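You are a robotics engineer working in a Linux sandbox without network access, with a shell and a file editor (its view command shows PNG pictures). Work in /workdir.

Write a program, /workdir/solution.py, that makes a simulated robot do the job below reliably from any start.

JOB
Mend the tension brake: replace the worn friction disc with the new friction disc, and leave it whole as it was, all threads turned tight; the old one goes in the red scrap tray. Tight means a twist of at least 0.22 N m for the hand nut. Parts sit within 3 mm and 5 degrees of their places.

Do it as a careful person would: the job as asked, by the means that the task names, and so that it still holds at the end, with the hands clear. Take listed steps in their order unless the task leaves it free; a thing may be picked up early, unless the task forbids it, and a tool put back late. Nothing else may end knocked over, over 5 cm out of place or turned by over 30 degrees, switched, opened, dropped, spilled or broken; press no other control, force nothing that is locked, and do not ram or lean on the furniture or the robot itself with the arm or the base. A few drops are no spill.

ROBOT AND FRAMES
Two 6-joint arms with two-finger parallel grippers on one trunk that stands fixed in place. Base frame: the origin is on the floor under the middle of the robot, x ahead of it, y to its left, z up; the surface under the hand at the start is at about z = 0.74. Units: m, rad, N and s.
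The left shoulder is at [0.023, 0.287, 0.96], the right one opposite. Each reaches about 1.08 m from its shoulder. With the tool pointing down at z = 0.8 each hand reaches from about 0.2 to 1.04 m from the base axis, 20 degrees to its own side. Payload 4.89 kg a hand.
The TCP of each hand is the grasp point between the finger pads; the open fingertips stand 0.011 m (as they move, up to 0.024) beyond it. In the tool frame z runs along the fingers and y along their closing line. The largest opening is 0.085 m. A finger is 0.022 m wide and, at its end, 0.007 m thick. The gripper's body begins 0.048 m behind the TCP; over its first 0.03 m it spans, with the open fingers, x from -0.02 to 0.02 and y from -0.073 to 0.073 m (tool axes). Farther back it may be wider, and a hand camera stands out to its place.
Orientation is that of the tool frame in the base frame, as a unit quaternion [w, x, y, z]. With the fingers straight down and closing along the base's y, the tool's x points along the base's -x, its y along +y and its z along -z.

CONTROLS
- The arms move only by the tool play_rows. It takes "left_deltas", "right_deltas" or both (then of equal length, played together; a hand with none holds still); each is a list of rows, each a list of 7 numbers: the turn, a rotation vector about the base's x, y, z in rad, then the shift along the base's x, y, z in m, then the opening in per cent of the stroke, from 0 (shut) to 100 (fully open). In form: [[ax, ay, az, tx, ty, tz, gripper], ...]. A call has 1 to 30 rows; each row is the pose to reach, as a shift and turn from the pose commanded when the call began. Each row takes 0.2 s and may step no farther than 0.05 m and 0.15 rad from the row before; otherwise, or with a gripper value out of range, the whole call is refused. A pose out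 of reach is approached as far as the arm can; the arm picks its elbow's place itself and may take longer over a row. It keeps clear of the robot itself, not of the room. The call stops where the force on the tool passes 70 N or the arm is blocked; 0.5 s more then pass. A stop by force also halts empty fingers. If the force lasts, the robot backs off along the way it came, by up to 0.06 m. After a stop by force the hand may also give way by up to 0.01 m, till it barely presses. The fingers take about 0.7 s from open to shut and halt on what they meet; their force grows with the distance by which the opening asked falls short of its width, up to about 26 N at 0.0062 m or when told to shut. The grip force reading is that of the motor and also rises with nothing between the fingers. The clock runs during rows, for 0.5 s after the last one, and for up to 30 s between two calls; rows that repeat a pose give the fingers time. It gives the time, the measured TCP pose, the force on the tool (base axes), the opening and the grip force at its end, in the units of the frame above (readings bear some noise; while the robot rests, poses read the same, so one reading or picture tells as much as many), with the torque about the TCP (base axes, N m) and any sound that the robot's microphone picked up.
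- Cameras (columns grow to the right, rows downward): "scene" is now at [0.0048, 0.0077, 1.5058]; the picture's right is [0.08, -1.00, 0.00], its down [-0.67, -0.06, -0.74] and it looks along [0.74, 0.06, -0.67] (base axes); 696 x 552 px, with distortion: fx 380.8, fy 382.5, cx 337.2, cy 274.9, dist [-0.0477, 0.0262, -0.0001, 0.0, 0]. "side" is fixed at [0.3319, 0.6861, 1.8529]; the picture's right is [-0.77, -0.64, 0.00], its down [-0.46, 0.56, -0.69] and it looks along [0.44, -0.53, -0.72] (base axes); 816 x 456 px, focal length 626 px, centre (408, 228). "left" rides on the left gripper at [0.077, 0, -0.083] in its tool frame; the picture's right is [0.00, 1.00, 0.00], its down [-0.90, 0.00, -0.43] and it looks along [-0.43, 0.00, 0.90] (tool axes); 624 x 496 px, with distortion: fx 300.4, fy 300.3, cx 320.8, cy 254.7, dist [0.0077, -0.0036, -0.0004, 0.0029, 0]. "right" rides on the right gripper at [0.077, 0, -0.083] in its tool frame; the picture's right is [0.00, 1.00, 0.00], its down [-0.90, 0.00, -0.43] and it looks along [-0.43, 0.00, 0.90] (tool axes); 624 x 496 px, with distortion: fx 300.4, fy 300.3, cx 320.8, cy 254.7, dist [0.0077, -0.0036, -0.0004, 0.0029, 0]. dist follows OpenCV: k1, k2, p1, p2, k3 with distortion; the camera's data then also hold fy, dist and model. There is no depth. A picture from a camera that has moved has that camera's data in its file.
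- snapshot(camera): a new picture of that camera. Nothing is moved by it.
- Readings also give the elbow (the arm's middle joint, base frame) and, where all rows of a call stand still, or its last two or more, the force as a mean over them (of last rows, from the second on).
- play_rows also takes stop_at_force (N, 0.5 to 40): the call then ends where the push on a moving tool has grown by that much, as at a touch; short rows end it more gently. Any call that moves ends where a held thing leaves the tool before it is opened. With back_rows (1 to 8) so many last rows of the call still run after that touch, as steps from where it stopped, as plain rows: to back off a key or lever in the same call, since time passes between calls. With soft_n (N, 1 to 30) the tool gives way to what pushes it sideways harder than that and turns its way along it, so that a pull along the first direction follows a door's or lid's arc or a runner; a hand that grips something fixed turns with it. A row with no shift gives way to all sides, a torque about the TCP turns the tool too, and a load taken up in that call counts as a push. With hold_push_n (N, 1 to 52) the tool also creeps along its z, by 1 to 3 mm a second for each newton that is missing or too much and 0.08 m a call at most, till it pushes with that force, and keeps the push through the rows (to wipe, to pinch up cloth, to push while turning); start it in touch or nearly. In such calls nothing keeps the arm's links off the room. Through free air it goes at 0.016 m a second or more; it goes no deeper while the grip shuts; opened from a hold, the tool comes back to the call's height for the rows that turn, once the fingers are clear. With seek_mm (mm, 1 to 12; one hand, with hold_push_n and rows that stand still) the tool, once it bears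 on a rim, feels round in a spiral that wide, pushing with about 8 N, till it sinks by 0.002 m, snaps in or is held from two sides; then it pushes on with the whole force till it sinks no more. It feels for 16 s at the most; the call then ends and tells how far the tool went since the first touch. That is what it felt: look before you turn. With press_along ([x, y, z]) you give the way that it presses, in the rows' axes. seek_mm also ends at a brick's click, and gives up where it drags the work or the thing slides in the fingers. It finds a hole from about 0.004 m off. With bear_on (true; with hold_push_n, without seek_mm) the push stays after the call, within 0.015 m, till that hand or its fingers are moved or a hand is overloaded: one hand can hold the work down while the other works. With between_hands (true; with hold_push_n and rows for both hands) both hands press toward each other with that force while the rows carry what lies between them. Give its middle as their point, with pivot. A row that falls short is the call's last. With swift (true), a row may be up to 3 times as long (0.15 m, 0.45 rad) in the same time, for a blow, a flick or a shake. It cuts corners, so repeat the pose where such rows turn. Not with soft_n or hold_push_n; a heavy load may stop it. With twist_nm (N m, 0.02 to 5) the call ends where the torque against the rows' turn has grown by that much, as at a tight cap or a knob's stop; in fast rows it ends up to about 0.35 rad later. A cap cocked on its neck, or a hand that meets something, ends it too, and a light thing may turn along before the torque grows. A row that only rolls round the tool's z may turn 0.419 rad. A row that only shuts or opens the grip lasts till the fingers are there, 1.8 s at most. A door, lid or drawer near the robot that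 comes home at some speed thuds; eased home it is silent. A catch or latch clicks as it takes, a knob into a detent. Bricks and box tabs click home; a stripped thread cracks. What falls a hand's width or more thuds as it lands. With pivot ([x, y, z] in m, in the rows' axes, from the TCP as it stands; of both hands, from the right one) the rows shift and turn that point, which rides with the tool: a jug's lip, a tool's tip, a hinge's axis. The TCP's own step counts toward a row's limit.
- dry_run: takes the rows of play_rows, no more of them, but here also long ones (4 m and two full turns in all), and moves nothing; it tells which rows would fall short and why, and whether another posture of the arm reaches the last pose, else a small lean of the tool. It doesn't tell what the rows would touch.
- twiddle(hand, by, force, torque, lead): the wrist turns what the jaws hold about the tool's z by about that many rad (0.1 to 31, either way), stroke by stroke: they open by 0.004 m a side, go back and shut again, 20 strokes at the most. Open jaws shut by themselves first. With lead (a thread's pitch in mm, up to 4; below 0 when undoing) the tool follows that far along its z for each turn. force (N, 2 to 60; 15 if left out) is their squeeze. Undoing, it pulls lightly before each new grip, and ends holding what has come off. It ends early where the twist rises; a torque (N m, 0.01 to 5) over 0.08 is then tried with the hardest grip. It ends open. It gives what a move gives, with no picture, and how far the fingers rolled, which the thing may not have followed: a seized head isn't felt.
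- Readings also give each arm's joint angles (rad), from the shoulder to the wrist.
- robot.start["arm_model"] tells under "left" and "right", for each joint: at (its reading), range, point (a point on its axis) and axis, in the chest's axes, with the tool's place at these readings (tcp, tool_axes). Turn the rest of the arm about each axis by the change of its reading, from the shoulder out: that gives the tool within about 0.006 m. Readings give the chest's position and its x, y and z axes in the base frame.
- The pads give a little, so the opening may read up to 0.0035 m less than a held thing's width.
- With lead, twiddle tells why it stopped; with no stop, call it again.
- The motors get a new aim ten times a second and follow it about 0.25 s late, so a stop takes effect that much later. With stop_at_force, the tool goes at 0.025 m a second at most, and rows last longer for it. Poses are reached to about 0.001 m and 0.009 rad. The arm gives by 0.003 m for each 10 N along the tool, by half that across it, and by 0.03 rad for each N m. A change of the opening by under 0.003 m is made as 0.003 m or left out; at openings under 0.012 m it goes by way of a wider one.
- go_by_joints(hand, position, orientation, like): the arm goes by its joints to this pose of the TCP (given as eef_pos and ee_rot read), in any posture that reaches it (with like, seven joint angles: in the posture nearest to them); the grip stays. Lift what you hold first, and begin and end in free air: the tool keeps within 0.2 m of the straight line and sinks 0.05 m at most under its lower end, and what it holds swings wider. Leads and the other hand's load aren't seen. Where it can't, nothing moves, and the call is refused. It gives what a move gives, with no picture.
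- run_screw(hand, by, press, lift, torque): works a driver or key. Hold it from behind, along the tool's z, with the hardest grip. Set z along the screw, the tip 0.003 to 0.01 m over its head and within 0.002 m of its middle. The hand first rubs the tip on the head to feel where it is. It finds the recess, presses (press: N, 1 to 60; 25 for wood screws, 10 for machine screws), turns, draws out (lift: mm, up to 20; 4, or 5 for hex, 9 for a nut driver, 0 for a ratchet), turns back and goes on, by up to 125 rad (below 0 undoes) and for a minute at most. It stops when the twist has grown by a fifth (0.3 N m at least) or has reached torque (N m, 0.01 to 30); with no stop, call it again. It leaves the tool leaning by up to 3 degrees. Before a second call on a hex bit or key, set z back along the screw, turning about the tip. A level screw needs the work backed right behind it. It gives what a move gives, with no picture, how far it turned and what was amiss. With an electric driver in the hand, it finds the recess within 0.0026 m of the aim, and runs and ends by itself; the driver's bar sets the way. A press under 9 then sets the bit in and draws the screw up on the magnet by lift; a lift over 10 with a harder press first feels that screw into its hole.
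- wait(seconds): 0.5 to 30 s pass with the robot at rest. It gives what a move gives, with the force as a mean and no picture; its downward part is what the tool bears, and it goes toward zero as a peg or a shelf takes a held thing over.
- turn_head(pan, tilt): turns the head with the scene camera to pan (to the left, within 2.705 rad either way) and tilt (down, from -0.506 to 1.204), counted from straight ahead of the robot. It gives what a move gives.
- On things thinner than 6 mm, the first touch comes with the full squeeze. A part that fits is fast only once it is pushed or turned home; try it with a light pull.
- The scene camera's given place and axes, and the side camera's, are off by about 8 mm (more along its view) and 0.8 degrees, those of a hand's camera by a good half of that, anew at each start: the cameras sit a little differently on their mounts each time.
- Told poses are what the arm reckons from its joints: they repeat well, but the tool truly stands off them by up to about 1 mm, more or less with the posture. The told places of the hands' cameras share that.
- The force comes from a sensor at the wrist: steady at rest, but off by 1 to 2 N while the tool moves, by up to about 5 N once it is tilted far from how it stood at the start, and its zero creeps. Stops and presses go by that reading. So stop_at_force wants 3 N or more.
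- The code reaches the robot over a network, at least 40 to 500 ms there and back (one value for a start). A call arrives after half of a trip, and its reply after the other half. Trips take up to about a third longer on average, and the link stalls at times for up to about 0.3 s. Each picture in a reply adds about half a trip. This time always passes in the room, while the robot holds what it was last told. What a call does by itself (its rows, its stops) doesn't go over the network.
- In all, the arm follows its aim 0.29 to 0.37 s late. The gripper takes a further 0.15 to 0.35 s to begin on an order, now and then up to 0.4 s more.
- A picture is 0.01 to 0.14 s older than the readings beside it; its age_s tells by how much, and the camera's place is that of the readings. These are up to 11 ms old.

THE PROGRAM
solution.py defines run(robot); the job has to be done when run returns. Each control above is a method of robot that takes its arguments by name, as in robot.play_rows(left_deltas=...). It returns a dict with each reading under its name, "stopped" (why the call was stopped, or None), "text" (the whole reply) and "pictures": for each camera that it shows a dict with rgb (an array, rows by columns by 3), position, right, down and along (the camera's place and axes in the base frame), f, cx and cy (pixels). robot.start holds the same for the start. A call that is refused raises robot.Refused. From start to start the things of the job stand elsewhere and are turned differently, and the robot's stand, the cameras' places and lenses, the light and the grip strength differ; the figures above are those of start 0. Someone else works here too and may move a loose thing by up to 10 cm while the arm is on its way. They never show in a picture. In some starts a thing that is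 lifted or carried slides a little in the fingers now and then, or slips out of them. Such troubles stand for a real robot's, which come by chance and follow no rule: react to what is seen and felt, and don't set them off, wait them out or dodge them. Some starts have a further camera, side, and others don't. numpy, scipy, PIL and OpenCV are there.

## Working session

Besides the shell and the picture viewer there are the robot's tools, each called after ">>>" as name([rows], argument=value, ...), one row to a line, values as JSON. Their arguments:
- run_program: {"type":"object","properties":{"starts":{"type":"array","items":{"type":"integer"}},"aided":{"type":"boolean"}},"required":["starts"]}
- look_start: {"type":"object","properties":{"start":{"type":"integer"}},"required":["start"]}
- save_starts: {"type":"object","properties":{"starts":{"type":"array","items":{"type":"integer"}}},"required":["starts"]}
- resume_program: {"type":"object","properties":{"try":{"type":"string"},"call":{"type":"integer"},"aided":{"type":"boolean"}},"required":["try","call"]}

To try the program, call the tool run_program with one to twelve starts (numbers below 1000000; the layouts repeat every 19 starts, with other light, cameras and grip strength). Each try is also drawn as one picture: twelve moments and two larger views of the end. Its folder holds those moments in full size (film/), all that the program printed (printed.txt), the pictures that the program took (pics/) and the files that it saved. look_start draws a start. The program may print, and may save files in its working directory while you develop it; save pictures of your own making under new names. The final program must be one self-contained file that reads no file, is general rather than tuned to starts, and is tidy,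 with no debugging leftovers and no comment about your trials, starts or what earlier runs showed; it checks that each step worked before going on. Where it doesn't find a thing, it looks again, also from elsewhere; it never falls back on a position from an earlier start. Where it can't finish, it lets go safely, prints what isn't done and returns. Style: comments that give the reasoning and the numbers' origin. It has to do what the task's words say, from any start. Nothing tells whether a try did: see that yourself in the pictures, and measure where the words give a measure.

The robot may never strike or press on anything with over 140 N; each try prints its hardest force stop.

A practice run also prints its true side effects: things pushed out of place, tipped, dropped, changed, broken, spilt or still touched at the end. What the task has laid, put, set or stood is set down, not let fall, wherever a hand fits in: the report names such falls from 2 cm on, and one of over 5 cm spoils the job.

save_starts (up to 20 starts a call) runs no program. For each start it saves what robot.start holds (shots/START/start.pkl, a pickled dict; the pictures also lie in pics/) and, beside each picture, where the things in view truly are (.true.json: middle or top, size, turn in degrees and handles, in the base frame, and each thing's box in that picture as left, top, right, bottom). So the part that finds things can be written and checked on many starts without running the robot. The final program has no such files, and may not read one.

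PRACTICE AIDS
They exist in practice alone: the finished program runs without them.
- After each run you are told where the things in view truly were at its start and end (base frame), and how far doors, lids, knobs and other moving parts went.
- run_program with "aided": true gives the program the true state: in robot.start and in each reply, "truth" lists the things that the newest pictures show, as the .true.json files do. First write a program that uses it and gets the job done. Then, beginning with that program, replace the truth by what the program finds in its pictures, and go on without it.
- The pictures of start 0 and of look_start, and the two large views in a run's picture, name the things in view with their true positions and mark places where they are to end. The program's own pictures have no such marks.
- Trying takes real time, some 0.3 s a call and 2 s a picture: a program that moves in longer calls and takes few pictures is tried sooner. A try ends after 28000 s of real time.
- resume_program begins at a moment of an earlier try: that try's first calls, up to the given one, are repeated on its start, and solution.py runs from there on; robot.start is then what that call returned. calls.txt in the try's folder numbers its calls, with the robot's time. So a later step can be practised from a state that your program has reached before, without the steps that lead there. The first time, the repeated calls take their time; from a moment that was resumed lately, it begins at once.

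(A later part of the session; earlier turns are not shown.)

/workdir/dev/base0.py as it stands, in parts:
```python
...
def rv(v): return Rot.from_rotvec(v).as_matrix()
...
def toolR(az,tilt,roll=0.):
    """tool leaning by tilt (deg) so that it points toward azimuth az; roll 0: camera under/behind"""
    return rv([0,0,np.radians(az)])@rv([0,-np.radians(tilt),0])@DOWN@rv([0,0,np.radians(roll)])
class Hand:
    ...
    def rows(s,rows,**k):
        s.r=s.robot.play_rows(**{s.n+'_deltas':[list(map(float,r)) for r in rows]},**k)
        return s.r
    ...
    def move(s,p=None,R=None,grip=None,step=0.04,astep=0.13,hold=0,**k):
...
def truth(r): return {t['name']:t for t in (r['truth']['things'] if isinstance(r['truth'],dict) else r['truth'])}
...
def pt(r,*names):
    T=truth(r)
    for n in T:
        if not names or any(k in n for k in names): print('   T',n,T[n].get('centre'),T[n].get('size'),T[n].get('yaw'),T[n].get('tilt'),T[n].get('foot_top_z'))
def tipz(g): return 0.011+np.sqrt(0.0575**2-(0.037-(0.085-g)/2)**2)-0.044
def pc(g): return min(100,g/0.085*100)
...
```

>>> resume_program(try="005_start8", call=165, aided=true)

```text
start 8: the program ran to its end; ended at 647 s after 214 calls; force stops 0; side effects: tb nut is still touched; picture: runs/006_start8/film.png
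truly, at the start (base frame, m): new friction disc middle [0.755, 0.324, 0.766], turned -5.0 degrees; brake drum middle [0.78, 0.15, 0.804], turned -90.0 degrees; pressure plate middle [0.78, 0.126, 0.827], turned -90.0 degrees; brake spring middle [0.78, 0.15, 0.851], turned -90.0 degrees; thrust collar middle [0.78, 0.15, 0.872], turned -90.0 degrees; hand nut middle [0.78, 0.15, 0.889], turned -90.0 degrees; red scrap tray top [0.87, -0.15, 0.745], turned -90.0 degrees
truly, at the end (base frame, m): new friction disc middle [0.78, 0.15, 0.784], turned -6.0 degrees; brake drum middle [0.78, 0.15, 0.804], turned -92.0 degrees; pressure plate middle [0.78, 0.126, 0.827], turned -90.0 degrees; brake spring middle [0.779, 0.15, 0.851], turned -90.0 degrees; thrust collar middle [0.78, 0.15, 0.872], turned -90.0 degrees; hand nut middle [0.778, 0.148, 0.902], turned 89.0 degrees; worn friction disc middle [0.702, 0.529, 0.744], turned -91.0 degrees; red scrap tray top [0.87, -0.15, 0.745], turned -90.0 degrees; scrap tray middle [0.87, -0.15, 0.757], turned -90.0 degrees; disc peg middle [0.755, 0.324, 0.758], turned -95.0 degrees; leaflet middle [1.069, 0.185, 0.873], turned -88.0 degrees
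4, 0.011] -90.0 0 [0.886, 0.897]
  over left t 608.7 p [0.7827 0.1496 0.9167] f [ 0.1 -0.1 -0.4] tq [ 0.03  0.03 -0.01] gap 0.034 gf 44.6 stop None
off (0.0025, 0) dz -0.0037 left t 610.3 p [0.7822 0.1506 0.9126] f [-0.3  0.2 -0.5] tq [-0.01  0.07  0.02] gap 0.034 gf 44.7 stop stopped in row 5 (left hand): the force on the tool changed by as much as was asked; the commanded pose now lies on the row's line, as far along as the tool got
   T thrust collar [0.782, 0.15, 0.893] [0.034, 0.034, 0.011] -90.0 0 [0.887, 0.898]
seated left t 615.3 p [0.7798 0.1503 0.8924] f [0.5 0.  0.9] tq [0.03 0.08 0.02] gap 0.034 gf 44.7 stop stopped in row 6 (left hand): the force on the tool changed by as much as was asked; the commanded pose now lies on the row's line, as far along as the tool got
   T thrust collar [0.78, 0.15, 0.872] [0.034, 0.034, 0.011] -90.0 0 [0.867, 0.878]
gripped left t 627.7 p [0.6202 0.3001 0.7698] f [-0.1 -0.3  0.1] tq [0.04 0.02 0.02] gap 0.0413 gf 44.3 stop None
   T hand nut [0.78, 0.15, 0.922] [0.041, 0.041, 0.022] 90.0 0 [0.911, 0.933]
  over left t 635.7 p [0.7818 0.15   0.9201] f [ 0.1  0.  -0.5] tq [0.02 0.05 0.  ] gap 0.0413 gf 44.2 stop None
off (0.0015, 0) dz -0.0037 left t 637.1 p [0.7808 0.1505 0.9168] f [-4.2  3.1  0.6] tq [ 0.    0.1  -0.01] gap 0.0413 gf 44.6 stop stopped in row 4 (left hand): the force on the tool changed by as much as was asked; the commanded pose now lies on the row's line, as far along as the tool got
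   T hand nut [0.78, 0.15, 0.898] [0.041, 0.041, 0.022] 90.0 0 [0.887, 0.909]
  over left t 640.0 p [0.7828 0.1501 0.92  ] f [-0.1  0.  -0.5] tq [0.02 0.03 0.01] gap 0.0413 gf 44.4 stop None
off (0.0025, 0) dz -0.0038 left t 641.3 p [0.7815 0.1504 0.9167] f [-4.7  3.   0.9] tq [0.   0.02 0.  ] gap 0.0413 gf 44.7 stop stopped in row 4 (left hand): the force on the tool changed by as much as was asked; the commanded pose now lies on the row's line, as far along as the tool got
   T hand nut [0.78, 0.15, 0.898] [0.041, 0.041, 0.022] 89.0 0 [0.887, 0.909]
  over left t 644.4 p [0.7793 0.1496 0.9201] f [ 0.4  0.2 -0.3] tq [0.01 0.07 0.01] gap 0.0413 gf 44.5 stop None
off (0, 0) dz -0.0021 left t 645.5 p [0.7808 0.1503 0.9184] f [0.3 0.2 0.9] tq [0.14 0.09 0.02] gap 0.0413 gf 44.4 stop stopped in row 3 (left hand): the force on the tool changed by as much as was asked; the commanded pose now lies on the row's line, as far along as the tool got
   T hand nut [0.78, 0.15, 0.898] [0.041, 0.041, 0.022] 89.0 0 [0.887, 0.909]
```

```bash
cd /workdir; sed -e 's/stopped in row \([0-9]*\).*as much as was asked.*/FSTOP\1/' runs/006_start8/printed.txt | grep -v '^  over' | cut -c1-700
```

```text
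gripped left t 418.3 p [0.7533 0.324  0.7765] f [1.2 0.6 3.1] tq [ 0.01  0.11 -0.03] gap 0.0555 gf 44.9 stop None
   T new friction disc [0.781, 0.15, 0.915] [0.056, 0.056, 0.009] -6.0 0 [0.91, 0.92]
off (0.001, 0) dz -0.0051 left t 427.6 p [0.7787 0.1503 0.8997] f [-1.2  1.  -0.3] tq [-0.01  0.17  0.  ] gap 0.0555 gf 44.5 stop FSTOP6
   T new friction disc [0.781, 0.15, 0.891] [0.056, 0.056, 0.009] -6.0 0 [0.886, 0.895]
off (0.0015, 0) dz -0.0047 left t 432.2 p [0.779  0.1503 0.9001] f [0.8 0.3 0.1] tq [0.   0.12 0.02] gap 0.0555 gf 44.6 stop FSTOP5
   T new friction disc [0.781, 0.15, 0.89] [0.056, 0.056, 0.009] -6.0 0 [0.886, 0.895]
off (0.002, 0) dz -0.0047 left t 436.7 p [0.7793 0.1506 0.9001] f [1.1 0.7 0.5] tq [-0.05  0.17 -0.03] gap 0.0555 gf 44.4 stop FSTOP5
   T new friction disc [0.781, 0.15, 0.891] [0.056, 0.056, 0.009] -6.0 0 [0.886, 0.895]
off (0.0025, 0) dz -0.0040 left t 441.1 p [0.78   0.1502 0.9008] f [0.1 0.1 0.7] tq [0.02 0.1  0.05] gap 0.0555 gf 44.2 stop FSTOP5
   T new friction disc [0.781, 0.15, 0.891] [0.056, 0.056, 0.009] -6.0 0 [0.886, 0.896]
off (0.003, 0) dz -0.0025 left t 445.5 p [0.7814 0.1501 0.9023] f [1.1 0.1 1. ] tq [0.   0.15 0.01] gap 0.0555 gf 45.3 stop FSTOP5
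   T new friction disc [0.783, 0.15, 0.892] [0.056, 0.056, 0.009] -6.0 0 [0.888, 0.897]
off (0, 0.002) dz -0.0119 left t 450.3 p [0.7782 0.1511 0.8929] f [ 2.1 -2.4  1.5] tq [-0.04  0.17 -0.01] gap 0.0555 gf 44.4 stop None
   T new friction disc [0.78, 0.15, 0.883] [0.056, 0.056, 0.009] -6.0 0 [0.879, 0.888]
off (0, 0.003) dz -0.0035 left t 455.0 p [0.779  0.1524 0.9013] f [ 0.3 -1.7  1.8] tq [-0.07  0.17  0.  ] gap 0.0555 gf 44.9 stop FSTOP6
   T new friction disc [0.781, 0.152, 0.891] [0.056, 0.056, 0.009] -6.0 1 [0.887, 0.896]
    ['time_s: 468.8', 'left_eef_pos: [0.7788, 0.1506, 0.825]', 'left_ee_rot: [0.339, 0.002, 0.941, -0.001]', 'left_contact_force: [1.0, 0.4, 0.4]', 'left_mean force: [0.53, 0.81, 2.2]', 'left_wrist_torque: [-0.01, 0.15, 0.01]', 'left_finger_gap: 0.0555', 'left_grasp_force: 45.1', "left joints allow a turn about the tool's z of: [3.142, -2.793]", 'the left tool went since the first touch: [-0.0037, 0.0006, -0.0772]']
   T new friction disc [0.78, 0.15, 0.815] [0.056, 0.056, 0.009] -6.0 1 [0.81, 0.82]
seated left t 472.0 p [0.7787 0.1502 0.7943] f [0.7 0.9 0.9] tq [-0.03  0.1  -0.01] gap 0.0555 gf 44.9 stop FSTOP7
   T new friction disc [0.78, 0.15, 0.784] [0.056, 0.056, 0.009] -6.0 0 [0.78, 0.789]
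gripped left t 486.1 p [0.6312 0.4195 0.7793] f [0.2 0.  0.6] tq [0.08 0.16 0.03] gap 0.038 gf 44.6 stop None
   T brake drum [0.779, 0.148, 0.926] [0.084, 0.084, 0.03] -91.0 0 [0.911, 0.941]
off (0.0015, 0) dz -0.0061 left t 497.8 p [0.7754 0.1502 0.9246] f [ 0.8  0.7 -2. ] tq [-0.02  0.13 -0.02] gap 0.038 gf 44.3 stop FSTOP6
   T brake drum [0.781, 0.15, 0.9] [0.084, 0.084, 0.03] -91.0 0 [0.885, 0.916]
off (0.0025, 0) dz -0.0061 left t 502.6 p [0.7764 0.1503 0.9246] f [ 0.6  0.7 -2.1] tq [-0.04  0.15 -0.03] gap 0.038 gf 44.8 stop FSTOP7
   T brake drum [0.781, 0.15, 0.901] [0.084, 0.084, 0.03] -91.0 2 [0.884, 0.918]
off (0, 0.002) dz -0.0047 left t 507.1 p [0.7747 0.1517 0.926 ] f [ 1.2 -0.4 -1.6] tq [-0.01  0.15  0.02] gap 0.038 gf 44.6 stop FSTOP5
   T brake drum [0.78, 0.151, 0.902] [0.084, 0.084, 0.03] -91.0 2 [0.885, 0.918]
seated left t 515.2 p [0.7748 0.15   0.8283] f [ 0.2  0.8 -1.8] tq [0.02 0.15 0.05] gap 0.038 gf 44.7 stop FSTOP21
   T brake drum [0.78, 0.15, 0.804] [0.084, 0.084, 0.03] -92.0 0 [0.789, 0.819]
gripped left t 529.4 p [0.5186 0.2808 0.7731] f [ 0.5 -0.1  0. ] tq [0.   0.11 0.  ] gap 0.03 gf 44.5 stop None
   T pressure plate [0.78, 0.126, 0.92] [0.098, 0.05, 0.016] -90.0 0 [0.912, 0.928]
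off (0.0015, 0) dz -0.0055 left t 539.5 p [0.7812 0.1498 0.9192] f [ 0.4  0.1 -2.2] tq [0.03 0.08 0.  ] gap 0.03 gf 44.6 stop FSTOP6
   T pressure plate [0.782, 0.125, 0.894] [0.098, 0.05, 0.016] -90.0 4 [0.885, 0.904]
off (0.0025, 0) dz -0.0044 left t 544.0 p [0.7832 0.1502 0.9203] f [ 0.1 -0.1 -1.4] tq [0.06 0.07 0.02] gap 0.03 gf 45.1 stop FSTOP5
   T pressure plate [0.784, 0.126, 0.895] [0.098, 0.05, 0.016] -90.0 4 [0.886, 0.905]
seated left t 551.1 p [0.7795 0.1505 0.852 ] f [ 0.1  0.1 -1.5] tq [0.05 0.03 0.01] gap 0.03 gf 45.4 stop FSTOP15
   T pressure plate [0.78, 0.126, 0.827] [0.098, 0.05, 0.016] -90.0 0 [0.819, 0.835]
gripped left t 563.5 p [0.6211 0.1394 0.7742] f [ 0.1 -0.1  0.6] tq [ 0.06  0.02 -0.01] gap 0.022 gf 44.4 stop None
   T brake spring [0.779, 0.15, 0.927] [0.022, 0.022, 0.032] -90.0 0 [0.911, 0.943]
off (0.0015, 0) dz -0.0125 left t 572.9 p [0.7816 0.1501 0.9127] f [0.5 0.  0.2] tq [0.02 0.09 0.  ] gap 0.022 gf 45.4 stop None
   T brake spring [0.781, 0.149, 0.895] [0.022, 0.022, 0.032] -90.0 0 [0.879, 0.911]
off (0.0025, 0) dz -0.0054 left t 577.6 p [0.7823 0.1505 0.9198] f [-1.1  0.9 -0.4] tq [-0.04  0.1   0.01] gap 0.022 gf 44.5 stop FSTOP6
   T brake spring [0.782, 0.15, 0.902] [0.022, 0.022, 0.032] -90.0 0 [0.886, 0.918]
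seated left t 583.5 p [0.78   0.1505 0.8688] f [-0.5  0.1  4.2] tq [0.09 0.13 0.03] gap 0.022 gf 45.1 stop None
   T brake spring [0.779, 0.15, 0.851] [0.022, 0.022, 0.032] -90.0 0 [0.835, 0.867]
gripped left t 596.4 p [0.62   0.2203 0.7658] f [0.3 0.  0.2] tq [-0.02  0.08  0.02] gap 0.034 gf 45.3 stop None
   T thrust collar [0.78, 0.15, 0.916] [0.034, 0.034, 0.011] -90.0 0 [0.911, 0.922]
off (0.0015, 0) dz -0.0048 left t 605.7 p [0.7809 0.1503 0.9115] f [-0.1  0.   0.3] tq [0.02 0.1  0.02] gap 0.034 gf 44.6 stop FSTOP6
   T thrust collar [0.781, 0.15, 0.891] [0.034, 0.034, 0.011] -90.0 0 [0.886, 0.897]
off (0.0025, 0) dz -0.0037 left t 610.3 p [0.7822 0.1506 0.9126] f [-0.3  0.2 -0.5] tq [-0.01  0.07  0.02] gap 0.034 gf 44.7 stop FSTOP5
   T thrust collar [0.782, 0.15, 0.893] [0.034, 0.034, 0.011] -90.0 0 [0.887, 0.898]
seated left t 615.3 p [0.7798 0.1503 0.8924] f [0.5 0.  0.9] tq [0.03 0.08 0.02] gap 0.034 gf 44.7 stop FSTOP6
   T thrust collar [0.78, 0.15, 0.872] [0.034, 0.034, 0.011] -90.0 0 [0.867, 0.878]
gripped left t 627.7 p [0.6202 0.3001 0.7698] f [-0.1 -0.3  0.1] tq [0.04 0.02 0.02] gap 0.0413 gf 44.3 stop None
   T hand nut [0.78, 0.15, 0.922] [0.041, 0.041, 0.022] 90.0 0 [0.911, 0.933]
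off (0.0015, 0) dz -0.0037 left t 637.1 p [0.7808 0.1505 0.9168] f [-4.2  3.1  0.6] tq [ 0.    0.1  -0.01] gap 0.0413 gf 44.6 stop FSTOP4
   T hand nut [0.78, 0.15, 0.898] [0.041, 0.041, 0.022] 90.0 0 [0.887, 0.909]
off (0.0025, 0) dz -0.0038 left t 641.3 p [0.7815 0.1504 0.9167] f [-4.7  3.   0.9] tq [0.   0.02 0.  ] gap 0.0413 gf 44.7 stop FSTOP4
   T hand nut [0.78, 0.15, 0.898] [0.041, 0.041, 0.022] 89.0 0 [0.887, 0.909]
off (0, 0) dz -0.0021 left t 645.5 p [0.7808 0.1503 0.9184] f [0.3 0.2 0.9] tq [0.14 0.09 0.02] gap 0.0413 gf 44.4 stop FSTOP3
   T hand nut [0.78, 0.15, 0.898] [0.041, 0.041, 0.022] 89.0 0 [0.887, 0.909]
```

```bash
cd /workdir; tail -2 runs/006_start8/calls.txt; cat >> dev/base0.py <<'E'
def txt(r,h='left'):
    print('   ',[l for l in r['text'].split('\n') if not l.startswith(('right' if h=='left' else 'left','chest','head',h+'_joint',h+'_elbow'))])
E
cat > dev/e6.py <<'E'
def run(robot):
    L=Hand(robot,'left'); L.grip=0
    R=toolR(0,0); p=np.array([0.78,0.15,0.921])
    for i in range(6):
        L.move(p,R,hold=i%2*2); print(L.p-p, Rot.from_matrix(L.R@R.T).as_rotvec())
    r=L.rows([[0,0,0,0,0,0,0]]*5,hold_push_n=5); txt(r); pt(robot.snapshot(camera='left'),'nut')
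    # turn in under a light push
    r=L.rows([[0,0,-0.3*(i+1),0,0,0,0] for i in range(9)],hold_push_n=5,twist_nm=0.15); txt(r); pt(robot.snapshot(camera='left'),'nut')
    for i in range(3):
        L.r=robot.twiddle(hand='left',by=18,force=30,lead=1.75,torque=0.35); txt(L.r); pt(robot.snapshot(camera='left'),'nut','collar','spring')
        if L.r['stopped']: break
    L.move(grip=0,hold=3); txt(L.r)
    for i in range(3):
        r=L.rows([[0,0,-0.02*(i+1),0,0,0,0] for i in range(15)],twist_nm=0.3); txt(r); pt(robot.snapshot(camera='left'),'nut')
    L.move(grip=80,hold=3); L.move(L.p+[0,0,0.1])
E
cat dev/base0.py dev/e6.py > solution.py
```

```text
378 645.6 s snapshot
379 646.5 s play_rows
```

>>> resume_program(try="006_start8", call=379, aided=true)

```text
start 8: the program ran to its end; ended at 811 s after 23 calls; force stops 0; side effects: none; picture: runs/007_start8/film.png
truly, at the start (base frame, m): new friction disc middle [0.755, 0.324, 0.766], turned -5.0 degrees; brake drum middle [0.78, 0.15, 0.804], turned -90.0 degrees; pressure plate middle [0.78, 0.126, 0.827], turned -90.0 degrees; brake spring middle [0.78, 0.15, 0.851], turned -90.0 degrees; thrust collar middle [0.78, 0.15, 0.872], turned -90.0 degrees; hand nut middle [0.78, 0.15, 0.889], turned -90.0 degrees; red scrap tray top [0.87, -0.15, 0.745], turned -90.0 degrees
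truly, at the end (base frame, m): new friction disc middle [0.78, 0.15, 0.784], turned -6.0 degrees; brake drum middle [0.78, 0.15, 0.804], turned -92.0 degrees; pressure plate middle [0.78, 0.126, 0.827], turned -90.0 degrees; brake spring middle [0.779, 0.15, 0.851], turned -90.0 degrees; thrust collar middle [0.78, 0.15, 0.872], turned -90.0 degrees; hand nut middle [0.78, 0.15, 0.889], turned 4.0 degrees; worn friction disc middle [0.702, 0.529, 0.744], turned -91.0 degrees; red scrap tray top [0.87, -0.15, 0.745], turned -90.0 degrees; scrap tray middle [0.87, -0.15, 0.757], turned -90.0 degrees; disc peg middle [0.755, 0.324, 0.758], turned -95.0 degrees; leaflet middle [1.069, 0.185, 0.873], turned -88.0 degrees
022] 105.0 0 [0.882, 0.904]
    ['time_s: 801.9', 'left_eef_pos: [0.7801, 0.1507, 0.9126]', 'left_ee_rot: [0.001, 0.32, 0.947, 0.007]', 'left_contact_force: [0.2, -0.1, 0.2]', 'left_mean force: [0.23, 0.02, 0.2]', 'left_wrist_torque: [0.05, 0.05, 0.0]', 'left_finger_gap: 0.0608', 'left_grasp_force: 0.0', 'fingers rolled: 14.399', 'strokes: 7', 'stopped: the twist at the wrist rose to the torque asked for']
   T brake spring [0.779, 0.15, 0.851] [0.022, 0.022, 0.032] -90.0 0 [0.835, 0.867]
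   T thrust collar [0.78, 0.15, 0.872] [0.034, 0.034, 0.011] -90.0 0 [0.867, 0.878]
   T hand nut [0.78, 0.15, 0.889] [0.041, 0.041, 0.022] 5.0 0 [0.878, 0.9]
    ['time_s: 804.1', 'left_eef_pos: [0.7801, 0.1507, 0.9126]', 'left_ee_rot: [0.001, 0.32, 0.947, 0.006]', 'left_contact_force: [-1.1, -1.1, 1.7]', 'left_mean force: [0.26, -0.09, 0.47]', 'left_wrist_torque: [0.14, 0.17, -0.08]', 'left_finger_gap: 0.0413', 'left_grasp_force: 44.7', "left joints allow a turn about the tool's z of: [2.443, -3.491]"]
    ['time_s: 805.1', 'left_eef_pos: [0.7801, 0.1508, 0.9125]', 'left_ee_rot: [0.001, 0.327, 0.945, 0.005]', 'left_contact_force: [-1.3, -0.8, 1.2]', 'left_wrist_torque: [0.21, -0.01, -0.4]', 'left_finger_gap: 0.0413', 'left_grasp_force: 45.1', "left joints allow a turn about the tool's z of: [2.443, -3.491]", 'stopped in row 3 (left hand): the torque grew by the amount asked; the commanded pose is now the measured one']
   T hand nut [0.78, 0.15, 0.889] [0.041, 0.041, 0.022] 5.0 0 [0.878, 0.9]
    ['time_s: 806.4', 'left_eef_pos: [0.7801, 0.1508, 0.9125]', 'left_ee_rot: [0.001, 0.334, 0.943, 0.005]', 'left_contact_force: [1.8, 1.5, 0.0]', 'left_wrist_torque: [-0.25, 0.17, -0.35]', 'left_finger_gap: 0.0413', 'left_grasp_force: 45.1', "left joints allow a turn about the tool's z of: [2.443, -3.491]", 'stopped in row 3 (left hand): the torque grew by the amount asked; the commanded pose is now the measured one']
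   T hand nut [0.78, 0.15, 0.889] [0.041, 0.041, 0.022] 4.0 0 [0.878, 0.9]
    ['time_s: 807.6', 'left_eef_pos: [0.7801, 0.1509, 0.9124]', 'left_ee_rot: [0.0, 0.339, 0.941, 0.003]', 'left_contact_force: [1.3, 0.0, -0.5]', 'left_wrist_torque: [-0.29, 0.4, -0.15]', 'left_finger_gap: 0.0413', 'left_grasp_force: 45.3', "left joints allow a turn about the tool's z of: [2.443, -3.491]", 'stopped in row 3 (left hand): the torque grew by the amount asked; the commanded pose is now the measured one']
   T hand nut [0.78, 0.15, 0.889] [0.041, 0.041, 0.022] 3.0 0 [0.878, 0.9]
```

```bash
cd /workdir; cat runs/007_start8/printed.txt | cut -c1-700
```

```text
[-0.0004  0.0007  0.0004] [0.008 0.002 0.004]
[ 0.0009 -0.0004  0.    ] [ 0.     0.    -0.006]
[-0.0005  0.0005 -0.0003] [ 0.002 -0.008  0.004]
[-0.0003 -0.0006 -0.0002] [ 0.     0.004 -0.006]
[0.0006 0.0006 0.0005] [0.    0.004 0.004]
[-0.0001 -0.0003 -0.0002] [ 0.004 -0.006  0.004]
    ['time_s: 654.6', 'left_eef_pos: [0.78, 0.15, 0.9194]', 'left_ee_rot: [0.003, -0.002, 1.0, 0.0]', 'left_contact_force: [-0.1, 1.3, 3.9]', 'left_mean force: [0.0, 1.6, 3.74]', 'left_wrist_torque: [-0.01, 0.11, 0.01]', 'left_finger_gap: 0.0413', 'left_grasp_force: 44.7', "left joints allow a turn about the tool's z of: [3.142, -2.793]"]
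   T hand nut [0.78, 0.15, 0.898] [0.041, 0.041, 0.022] 91.0 2 [0.887, 0.91]
    ['time_s: 657.2', 'left_eef_pos: [0.7804, 0.1507, 0.9186]', 'left_ee_rot: [0.0, 0.975, 0.221, -0.002]', 'left_contact_force: [1.9, 3.7, 3.7]', 'left_wrist_torque: [0.02, 0.11, 0.05]', 'left_finger_gap: 0.0413', 'left_grasp_force: 44.6', "left joints allow a turn about the tool's z of: [0.524, -5.585]"]
   T hand nut [0.78, 0.15, 0.897] [0.041, 0.041, 0.022] -64.0 0 [0.886, 0.908]
    ['time_s: 723.6', 'left_eef_pos: [0.7796, 0.1502, 0.9151]', 'left_ee_rot: [-0.006, 0.991, 0.133, 0.002]', 'left_contact_force: [0.3, 0.3, 0.0]', 'left_mean force: [0.76, 0.16, -0.13]', 'left_wrist_torque: [0.0, 0.08, 0.0]', 'left_finger_gap: 0.0612', 'left_grasp_force: 0.0', 'fingers rolled: 15.882', 'strokes: 6']
   T brake spring [0.779, 0.15, 0.851] [0.022, 0.022, 0.032] -90.0 0 [0.835, 0.867]
   T thrust collar [0.78, 0.15, 0.872] [0.034, 0.034, 0.011] -90.0 0 [0.867, 0.878]
   T hand nut [0.78, 0.15, 0.893] [0.041, 0.041, 0.022] 105.0 0 [0.882, 0.904]
    ['time_s: 801.9', 'left_eef_pos: [0.7801, 0.1507, 0.9126]', 'left_ee_rot: [0.001, 0.32, 0.947, 0.007]', 'left_contact_force: [0.2, -0.1, 0.2]', 'left_mean force: [0.23, 0.02, 0.2]', 'left_wrist_torque: [0.05, 0.05, 0.0]', 'left_finger_gap: 0.0608', 'left_grasp_force: 0.0', 'fingers rolled: 14.399', 'strokes: 7', 'stopped: the twist at the wrist rose to the torque asked for']
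   T brake spring [0.779, 0.15, 0.851] [0.022, 0.022, 0.032] -90.0 0 [0.835, 0.867]
   T thrust collar [0.78, 0.15, 0.872] [0.034, 0.034, 0.011] -90.0 0 [0.867, 0.878]
   T hand nut [0.78, 0.15, 0.889] [0.041, 0.041, 0.022] 5.0 0 [0.878, 0.9]
    ['time_s: 804.1', 'left_eef_pos: [0.7801, 0.1507, 0.9126]', 'left_ee_rot: [0.001, 0.32, 0.947, 0.006]', 'left_contact_force: [-1.1, -1.1, 1.7]', 'left_mean force: [0.26, -0.09, 0.47]', 'left_wrist_torque: [0.14, 0.17, -0.08]', 'left_finger_gap: 0.0413', 'left_grasp_force: 44.7', "left joints allow a turn about the tool's z of: [2.443, -3.491]"]
    ['time_s: 805.1', 'left_eef_pos: [0.7801, 0.1508, 0.9125]', 'left_ee_rot: [0.001, 0.327, 0.945, 0.005]', 'left_contact_force: [-1.3, -0.8, 1.2]', 'left_wrist_torque: [0.21, -0.01, -0.4]', 'left_finger_gap: 0.0413', 'left_grasp_force: 45.1', "left joints allow a turn about the tool's z of: [2.443, -3.491]", 'stopped in row 3 (left hand): the torque grew by the amount asked; the commanded pose is now the measured one']
   T hand nut [0.78, 0.15, 0.889] [0.041, 0.041, 0.022] 5.0 0 [0.878, 0.9]
    ['time_s: 806.4', 'left_eef_pos: [0.7801, 0.1508, 0.9125]', 'left_ee_rot: [0.001, 0.334, 0.943, 0.005]', 'left_contact_force: [1.8, 1.5, 0.0]', 'left_wrist_torque: [-0.25, 0.17, -0.35]', 'left_finger_gap: 0.0413', 'left_grasp_force: 45.1', "left joints allow a turn about the tool's z of: [2.443, -3.491]", 'stopped in row 3 (left hand): the torque grew by the amount asked; the commanded pose is now the measured one']
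   T hand nut [0.78, 0.15, 0.889] [0.041, 0.041, 0.022] 4.0 0 [0.878, 0.9]
    ['time_s: 807.6', 'left_eef_pos: [0.7801, 0.1509, 0.9124]', 'left_ee_rot: [0.0, 0.339, 0.941, 0.003]', 'left_contact_force: [1.3, 0.0, -0.5]', 'left_wrist_torque: [-0.29, 0.4, -0.15]', 'left_finger_gap: 0.0413', 'left_grasp_force: 45.3', "left joints allow a turn about the tool's z of: [2.443, -3.491]", 'stopped in row 3 (left hand): the torque grew by the amount asked; the commanded pose is now the measured one']
   T hand nut [0.78, 0.15, 0.889] [0.041, 0.041, 0.022] 3.0 0 [0.878, 0.9]
```

```bash
cd /workdir; cat > dev/e7.py <<'E'
class H2(Hand):
    """tracks the commanded pose"""
    def __init__(s,robot,name):
        super().__init__(robot,name); s.sync(); s.held=None
    def sync(s): s.cp,s.cR=s.p,s.R
    def move(s,p=None,R=None,grip=None,step=0.035,astep=0.13,hold=0,**k):
        if grip is not None: s.grip=grip
        p=s.cp if p is None else np.array(p,float); R=s.cR if R is None else R
        while True:
            d=p-s.cp; w=Rot.from_matrix(R@s.cR.T).as_rotvec()
            n=int(max(1,np.ceil(np.linalg.norm(d)/step),np.ceil(np.linalg.norm(w)/astep)))
            m=min(n,30-hold)
            rows=[[*(w*(i+1)/n),*(d*(i+1)/n),s.grip] for i in range(m)]
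            rows+= [rows[-1]]*hold
            s.rows(rows,**k)
            extra=[l for l in s.r['text'].split('\n') if not l.startswith(('left_','right_','chest','head','time_s','left joints','right joints'))]
            if s.r['stopped']:
                if 'line' in s.r['stopped']:
                    t=(s.p-s.cp)@d/max(d@d,1e-12); s.cp=s.cp+t*d; s.cR=rv(w*t)@s.cR
                else: s.sync()
            else: s.cp=s.cp+d*m/n; s.cR=rv(w*m/n)@s.cR
            msg=''
            if s.held:
                t=truth(s.r).get(s.held)
                if t: msg=f"{s.held} in tool {(s.R.T@(np.array(t['centre'])-s.p)*1e3).round(1)} tilt {t['tilt']} yaw {t['yaw']} at {t['centre']}"
            print(f"{s.n[0]} {s.r['time_s']:.1f} p{s.p} err{((s.p-s.cp)*1e3).round(1)} f{s.f} gap {s.gap} {msg} {[e[:130] for e in extra if 'as much as was asked' not in e] or ''} {'STOP' if s.r['stopped'] else ''}")
            if m==n or s.r['stopped']: return s.r
LOG=[]
def run(robot):
    L=H2(robot,'left'); Q=H2(robot,'right')
    T=truth(robot.start); last={}
    def snap(H,tag,cam=None):
        cam=cam or H.n
        r=robot.snapshot(camera=cam); T.update(truth(r)); c=dict(r['pictures'][cam]); 
        c['rgb']=cv2.imencode('.png',c['rgb'])[1]
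        LOG.append(dict(tag=tag,cam=cam,pic=c,truth=truth(r),p=H.p,R=H.R,gap=H.gap,t=H.r['time_s']))
        for n,t in truth(r).items():
            q=np.array(t.get('centre',t.get('top')))
            if n in last and n!=H.held and np.linalg.norm(q-last[n])>0.002: print('    MOVED',n,last[n],q,t.get('tilt'),t['yaw'])
            last[n]=q
    def pos(n):
        t=T[n]; c=np.array(t['centre'])
        if n=='pressure plate': a=np.radians(t['yaw']); c=c-0.024*np.array([np.cos(a),np.sin(a),0])
        return c
    c=pos('hand nut')*[1,1,0]
    V=toolR(0,0); N=toolR(0,40)
    # name: diameter gripped, foot z, tool, TCP from the foot's centre
    P={'hand nut':(0.041,0.878,V,np.array([0,0,0.005+tipz(0.041)])),
       'thrust collar':(0.034,0.867,V,np.array([0,0,0.002+tipz(0.034)])),
       'brake spring':(0.022,0.835,V,np.array([0,0,0.008+tipz(0.022)])),
       'pressure plate':(0.030,0.819,V,np.array([0,0,0.0095+tipz(0.03)])),
       'brake drum':(0.038,0.789,N,np.array([0,0,0.025])-N@[0.005,0,0.015]),
       'worn friction disc':(0.056,0.780,N,np.array([0,0,0.0045])-N@[0.005,0,0.008]),
       'new friction disc':(0.056,0.780,N,np.array([0,0,0.0045])-N@[0.005,0,0.008])}
    spot={'hand nut':c+[-0.24,0.20,0.74],'thrust collar':c+[-0.24,0.10,0.74],'brake spring':c+[-0.24,0.0,0.74],'pressure plate':c+[-0.15,-0.06,0.74],'brake drum':c+[-0.15,0.13,0.74]}
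    def carry_ok(H): return H.gap>0.01 and not H.r['stopped']
    try:
        Q.move([0.42,-0.55,1.1])
        snap(L,'scene','scene')
        L.move(c+[-0.06,0,1.03],V); snap(L,'survey')
        for a in (0,-80,80,0):
            L.move(c+[0,0,0.96],toolR(a,0),hold=1); snap(L,'calib')
        L.move(c+[-0.085,0,0.94],toolR(0,35),hold=1); snap(L,'calib')
        L.move(c+[0,0,0.96],V)
        def grip(H,n,p):
            H.move(grip=0,hold=2); H.held=n; snap(H,'gripped '+n)
        def off(H,n):
            d,foot,R,o=P[n]; p=c+[0,0,foot]+o
            if R is N:
                H.move(p+[-0.06,0,0.14],R,grip=pc(d+0.015)); H.move(p-0.05*R[:,2]); snap(H,'before '+n)
            else:
                H.move(c+[0,0,0.94],R,grip=pc(d+0.018)); snap(H,'before '+n)
            H.move(p,step=0.015); grip(H,n,p)
            if n=='hand nut':
                for i in range(3):
                    H.r=robot.twiddle(hand='left',by=-31,force=40,lead=-1.75); txt(H.r)
                    if H.r['stopped']: break
                H.sync(); H.grip=0; H.move(H.cp+[0,0,0.02]); H.move(c+[0,0,0.90]+o,R,astep=0.4)
            else: H.move(c+[0,0,0.90]+o,step=0.012)
            snap(H,'lifted '+n)
        def put(H,n,s):
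            d,foot,R,o=P[n]; p=s+o
            H.move([p[0],p[1],H.cp[2]]); H.move(p+[0,0,0.008]); snap(H,'lowered '+n)
            H.move(p-[0,0,0.004],step=0.002,stop_at_force=4); H.held=None; last.pop(n,0)
            H.move(grip=pc(d+0.016)); snap(H,'released '+n)
            H.move(H.cp+[0,0,0.10]); snap(H,'parked '+n)
        def take(H,n):
            d,foot,R,o=P[n]
            for i in range(3):
                t=T[n]; s=pos(n); s[2]=t['foot_top_z'][0]
                if t['tilt']>10: print('TILTED',n,t); return False
                H.move([*(s+o)[:2],max(H.cp[2],0.93)],R if R is N else toolR(t['yaw']+90,0) if n=='pressure plate' else V,grip=pc(d+0.018))
                H.move(s+o+([-0.03,0,0.09] if R is N else [0,0,0.07])); snap(H,'over '+n)
                if np.linalg.norm(pos(n)[:2]-s[:2])>0.003: continue
                H.move(s+o+[0,0,0.04]); H.move(s+o,step=0.015); snap(H,'at '+n)
                if np.linalg.norm(pos(n)[:2]-s[:2])>0.003: H.move(s+o+[0,0,0.07]); continue
                grip(H,n,s+o); return True
        def on(H,n):
            d,foot,R,o=P[n]
            H.move([*H.cp[:2],0.905+o[2]]); H.move(c+[0,0,0.905]+o,R); snap(H,'aim '+n)
            if H.gap<0.01: return False
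            e=(pos(n)-c)*[1,1,0]; print('   offset',e)
            p=c+o-e; H.move(p+[0,0,0.892]); 
            if n=='hand nut':
                H.rows([[0,0,0,0,0,0,0]]*5,hold_push_n=5); txt(H.r)
                H.rows([[0,0,-0.3*(i+1),0,0,0,0] for i in range(9)],hold_push_n=5,twist_nm=0.15); txt(H.r)
                for i in range(3):
                    H.r=robot.twiddle(hand='left',by=31,force=30,lead=1.75,torque=0.35); txt(H.r)
                    if H.r['stopped']: break
                H.sync(); H.held=None; H.move(H.cp+[0,0,0.06],grip=75); H.move(R=V,astep=0.4); snap(H,'done '+n); return True
            H.move(p+[0,0,0.880],step=0.002,stop_at_force=10)
            if H.r['stopped']:
                H.rows([[0,0,0,0,0,0,0]]*5,hold_push_n=8,seek_mm=5,press_along=[0,0,-1]); txt(H.r); H.sync(); p=H.cp*[1,1,0]+[0,0,o[2]]
            H.move(p+[0,0,foot-0.003],step=0.005,stop_at_force=8); H.held=None; last.pop(n,0)
            H.move(grip=pc(d+0.015))
            if R is N: H.move(H.cp-0.06*R[:,2]); snap(H,'done '+n); H.move([*H.cp[:2],0.95])
            else: H.move(c+[0,0,0.94]); snap(H,'done '+n)
            return True
        order=['hand nut','thrust collar','brake spring','pressure plate','brake drum']
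        for n in order:
            off(L,n); put(L,n,spot[n]); L.move([*L.cp[:2],0.95])
        L.move([0.5,0.5,1.05],V); snap(L,'scene','scene')
        Q.move([0.6,-0.3,1.0],N)
        off(Q,'worn friction disc')
        s=np.array(T['red scrap tray']['top']); Q.move([s[0]-0.06,s[1],0.93]); snap(Q,'tray'); s=np.array(T['red scrap tray']['top'])
        put(Q,'worn friction disc',s+[0,0,0.006]); Q.move([*Q.cp[:2],1.0]); Q.move([0.42,-0.55,1.1],V)
        snap(L,'scene','scene')
        for n in ['new friction disc']+order[::-1]:
            if not (take(L,n) and on(L,n)): print('FAILED',n); break
        L.move([0.5,0.5,1.05],V); snap(L,'scene','scene')
    finally:
        pickle.dump(LOG,open('log.pkl','wb'))
E
cat dev/base0.py dev/e7.py > solution.py
```

```text
(no output)
```

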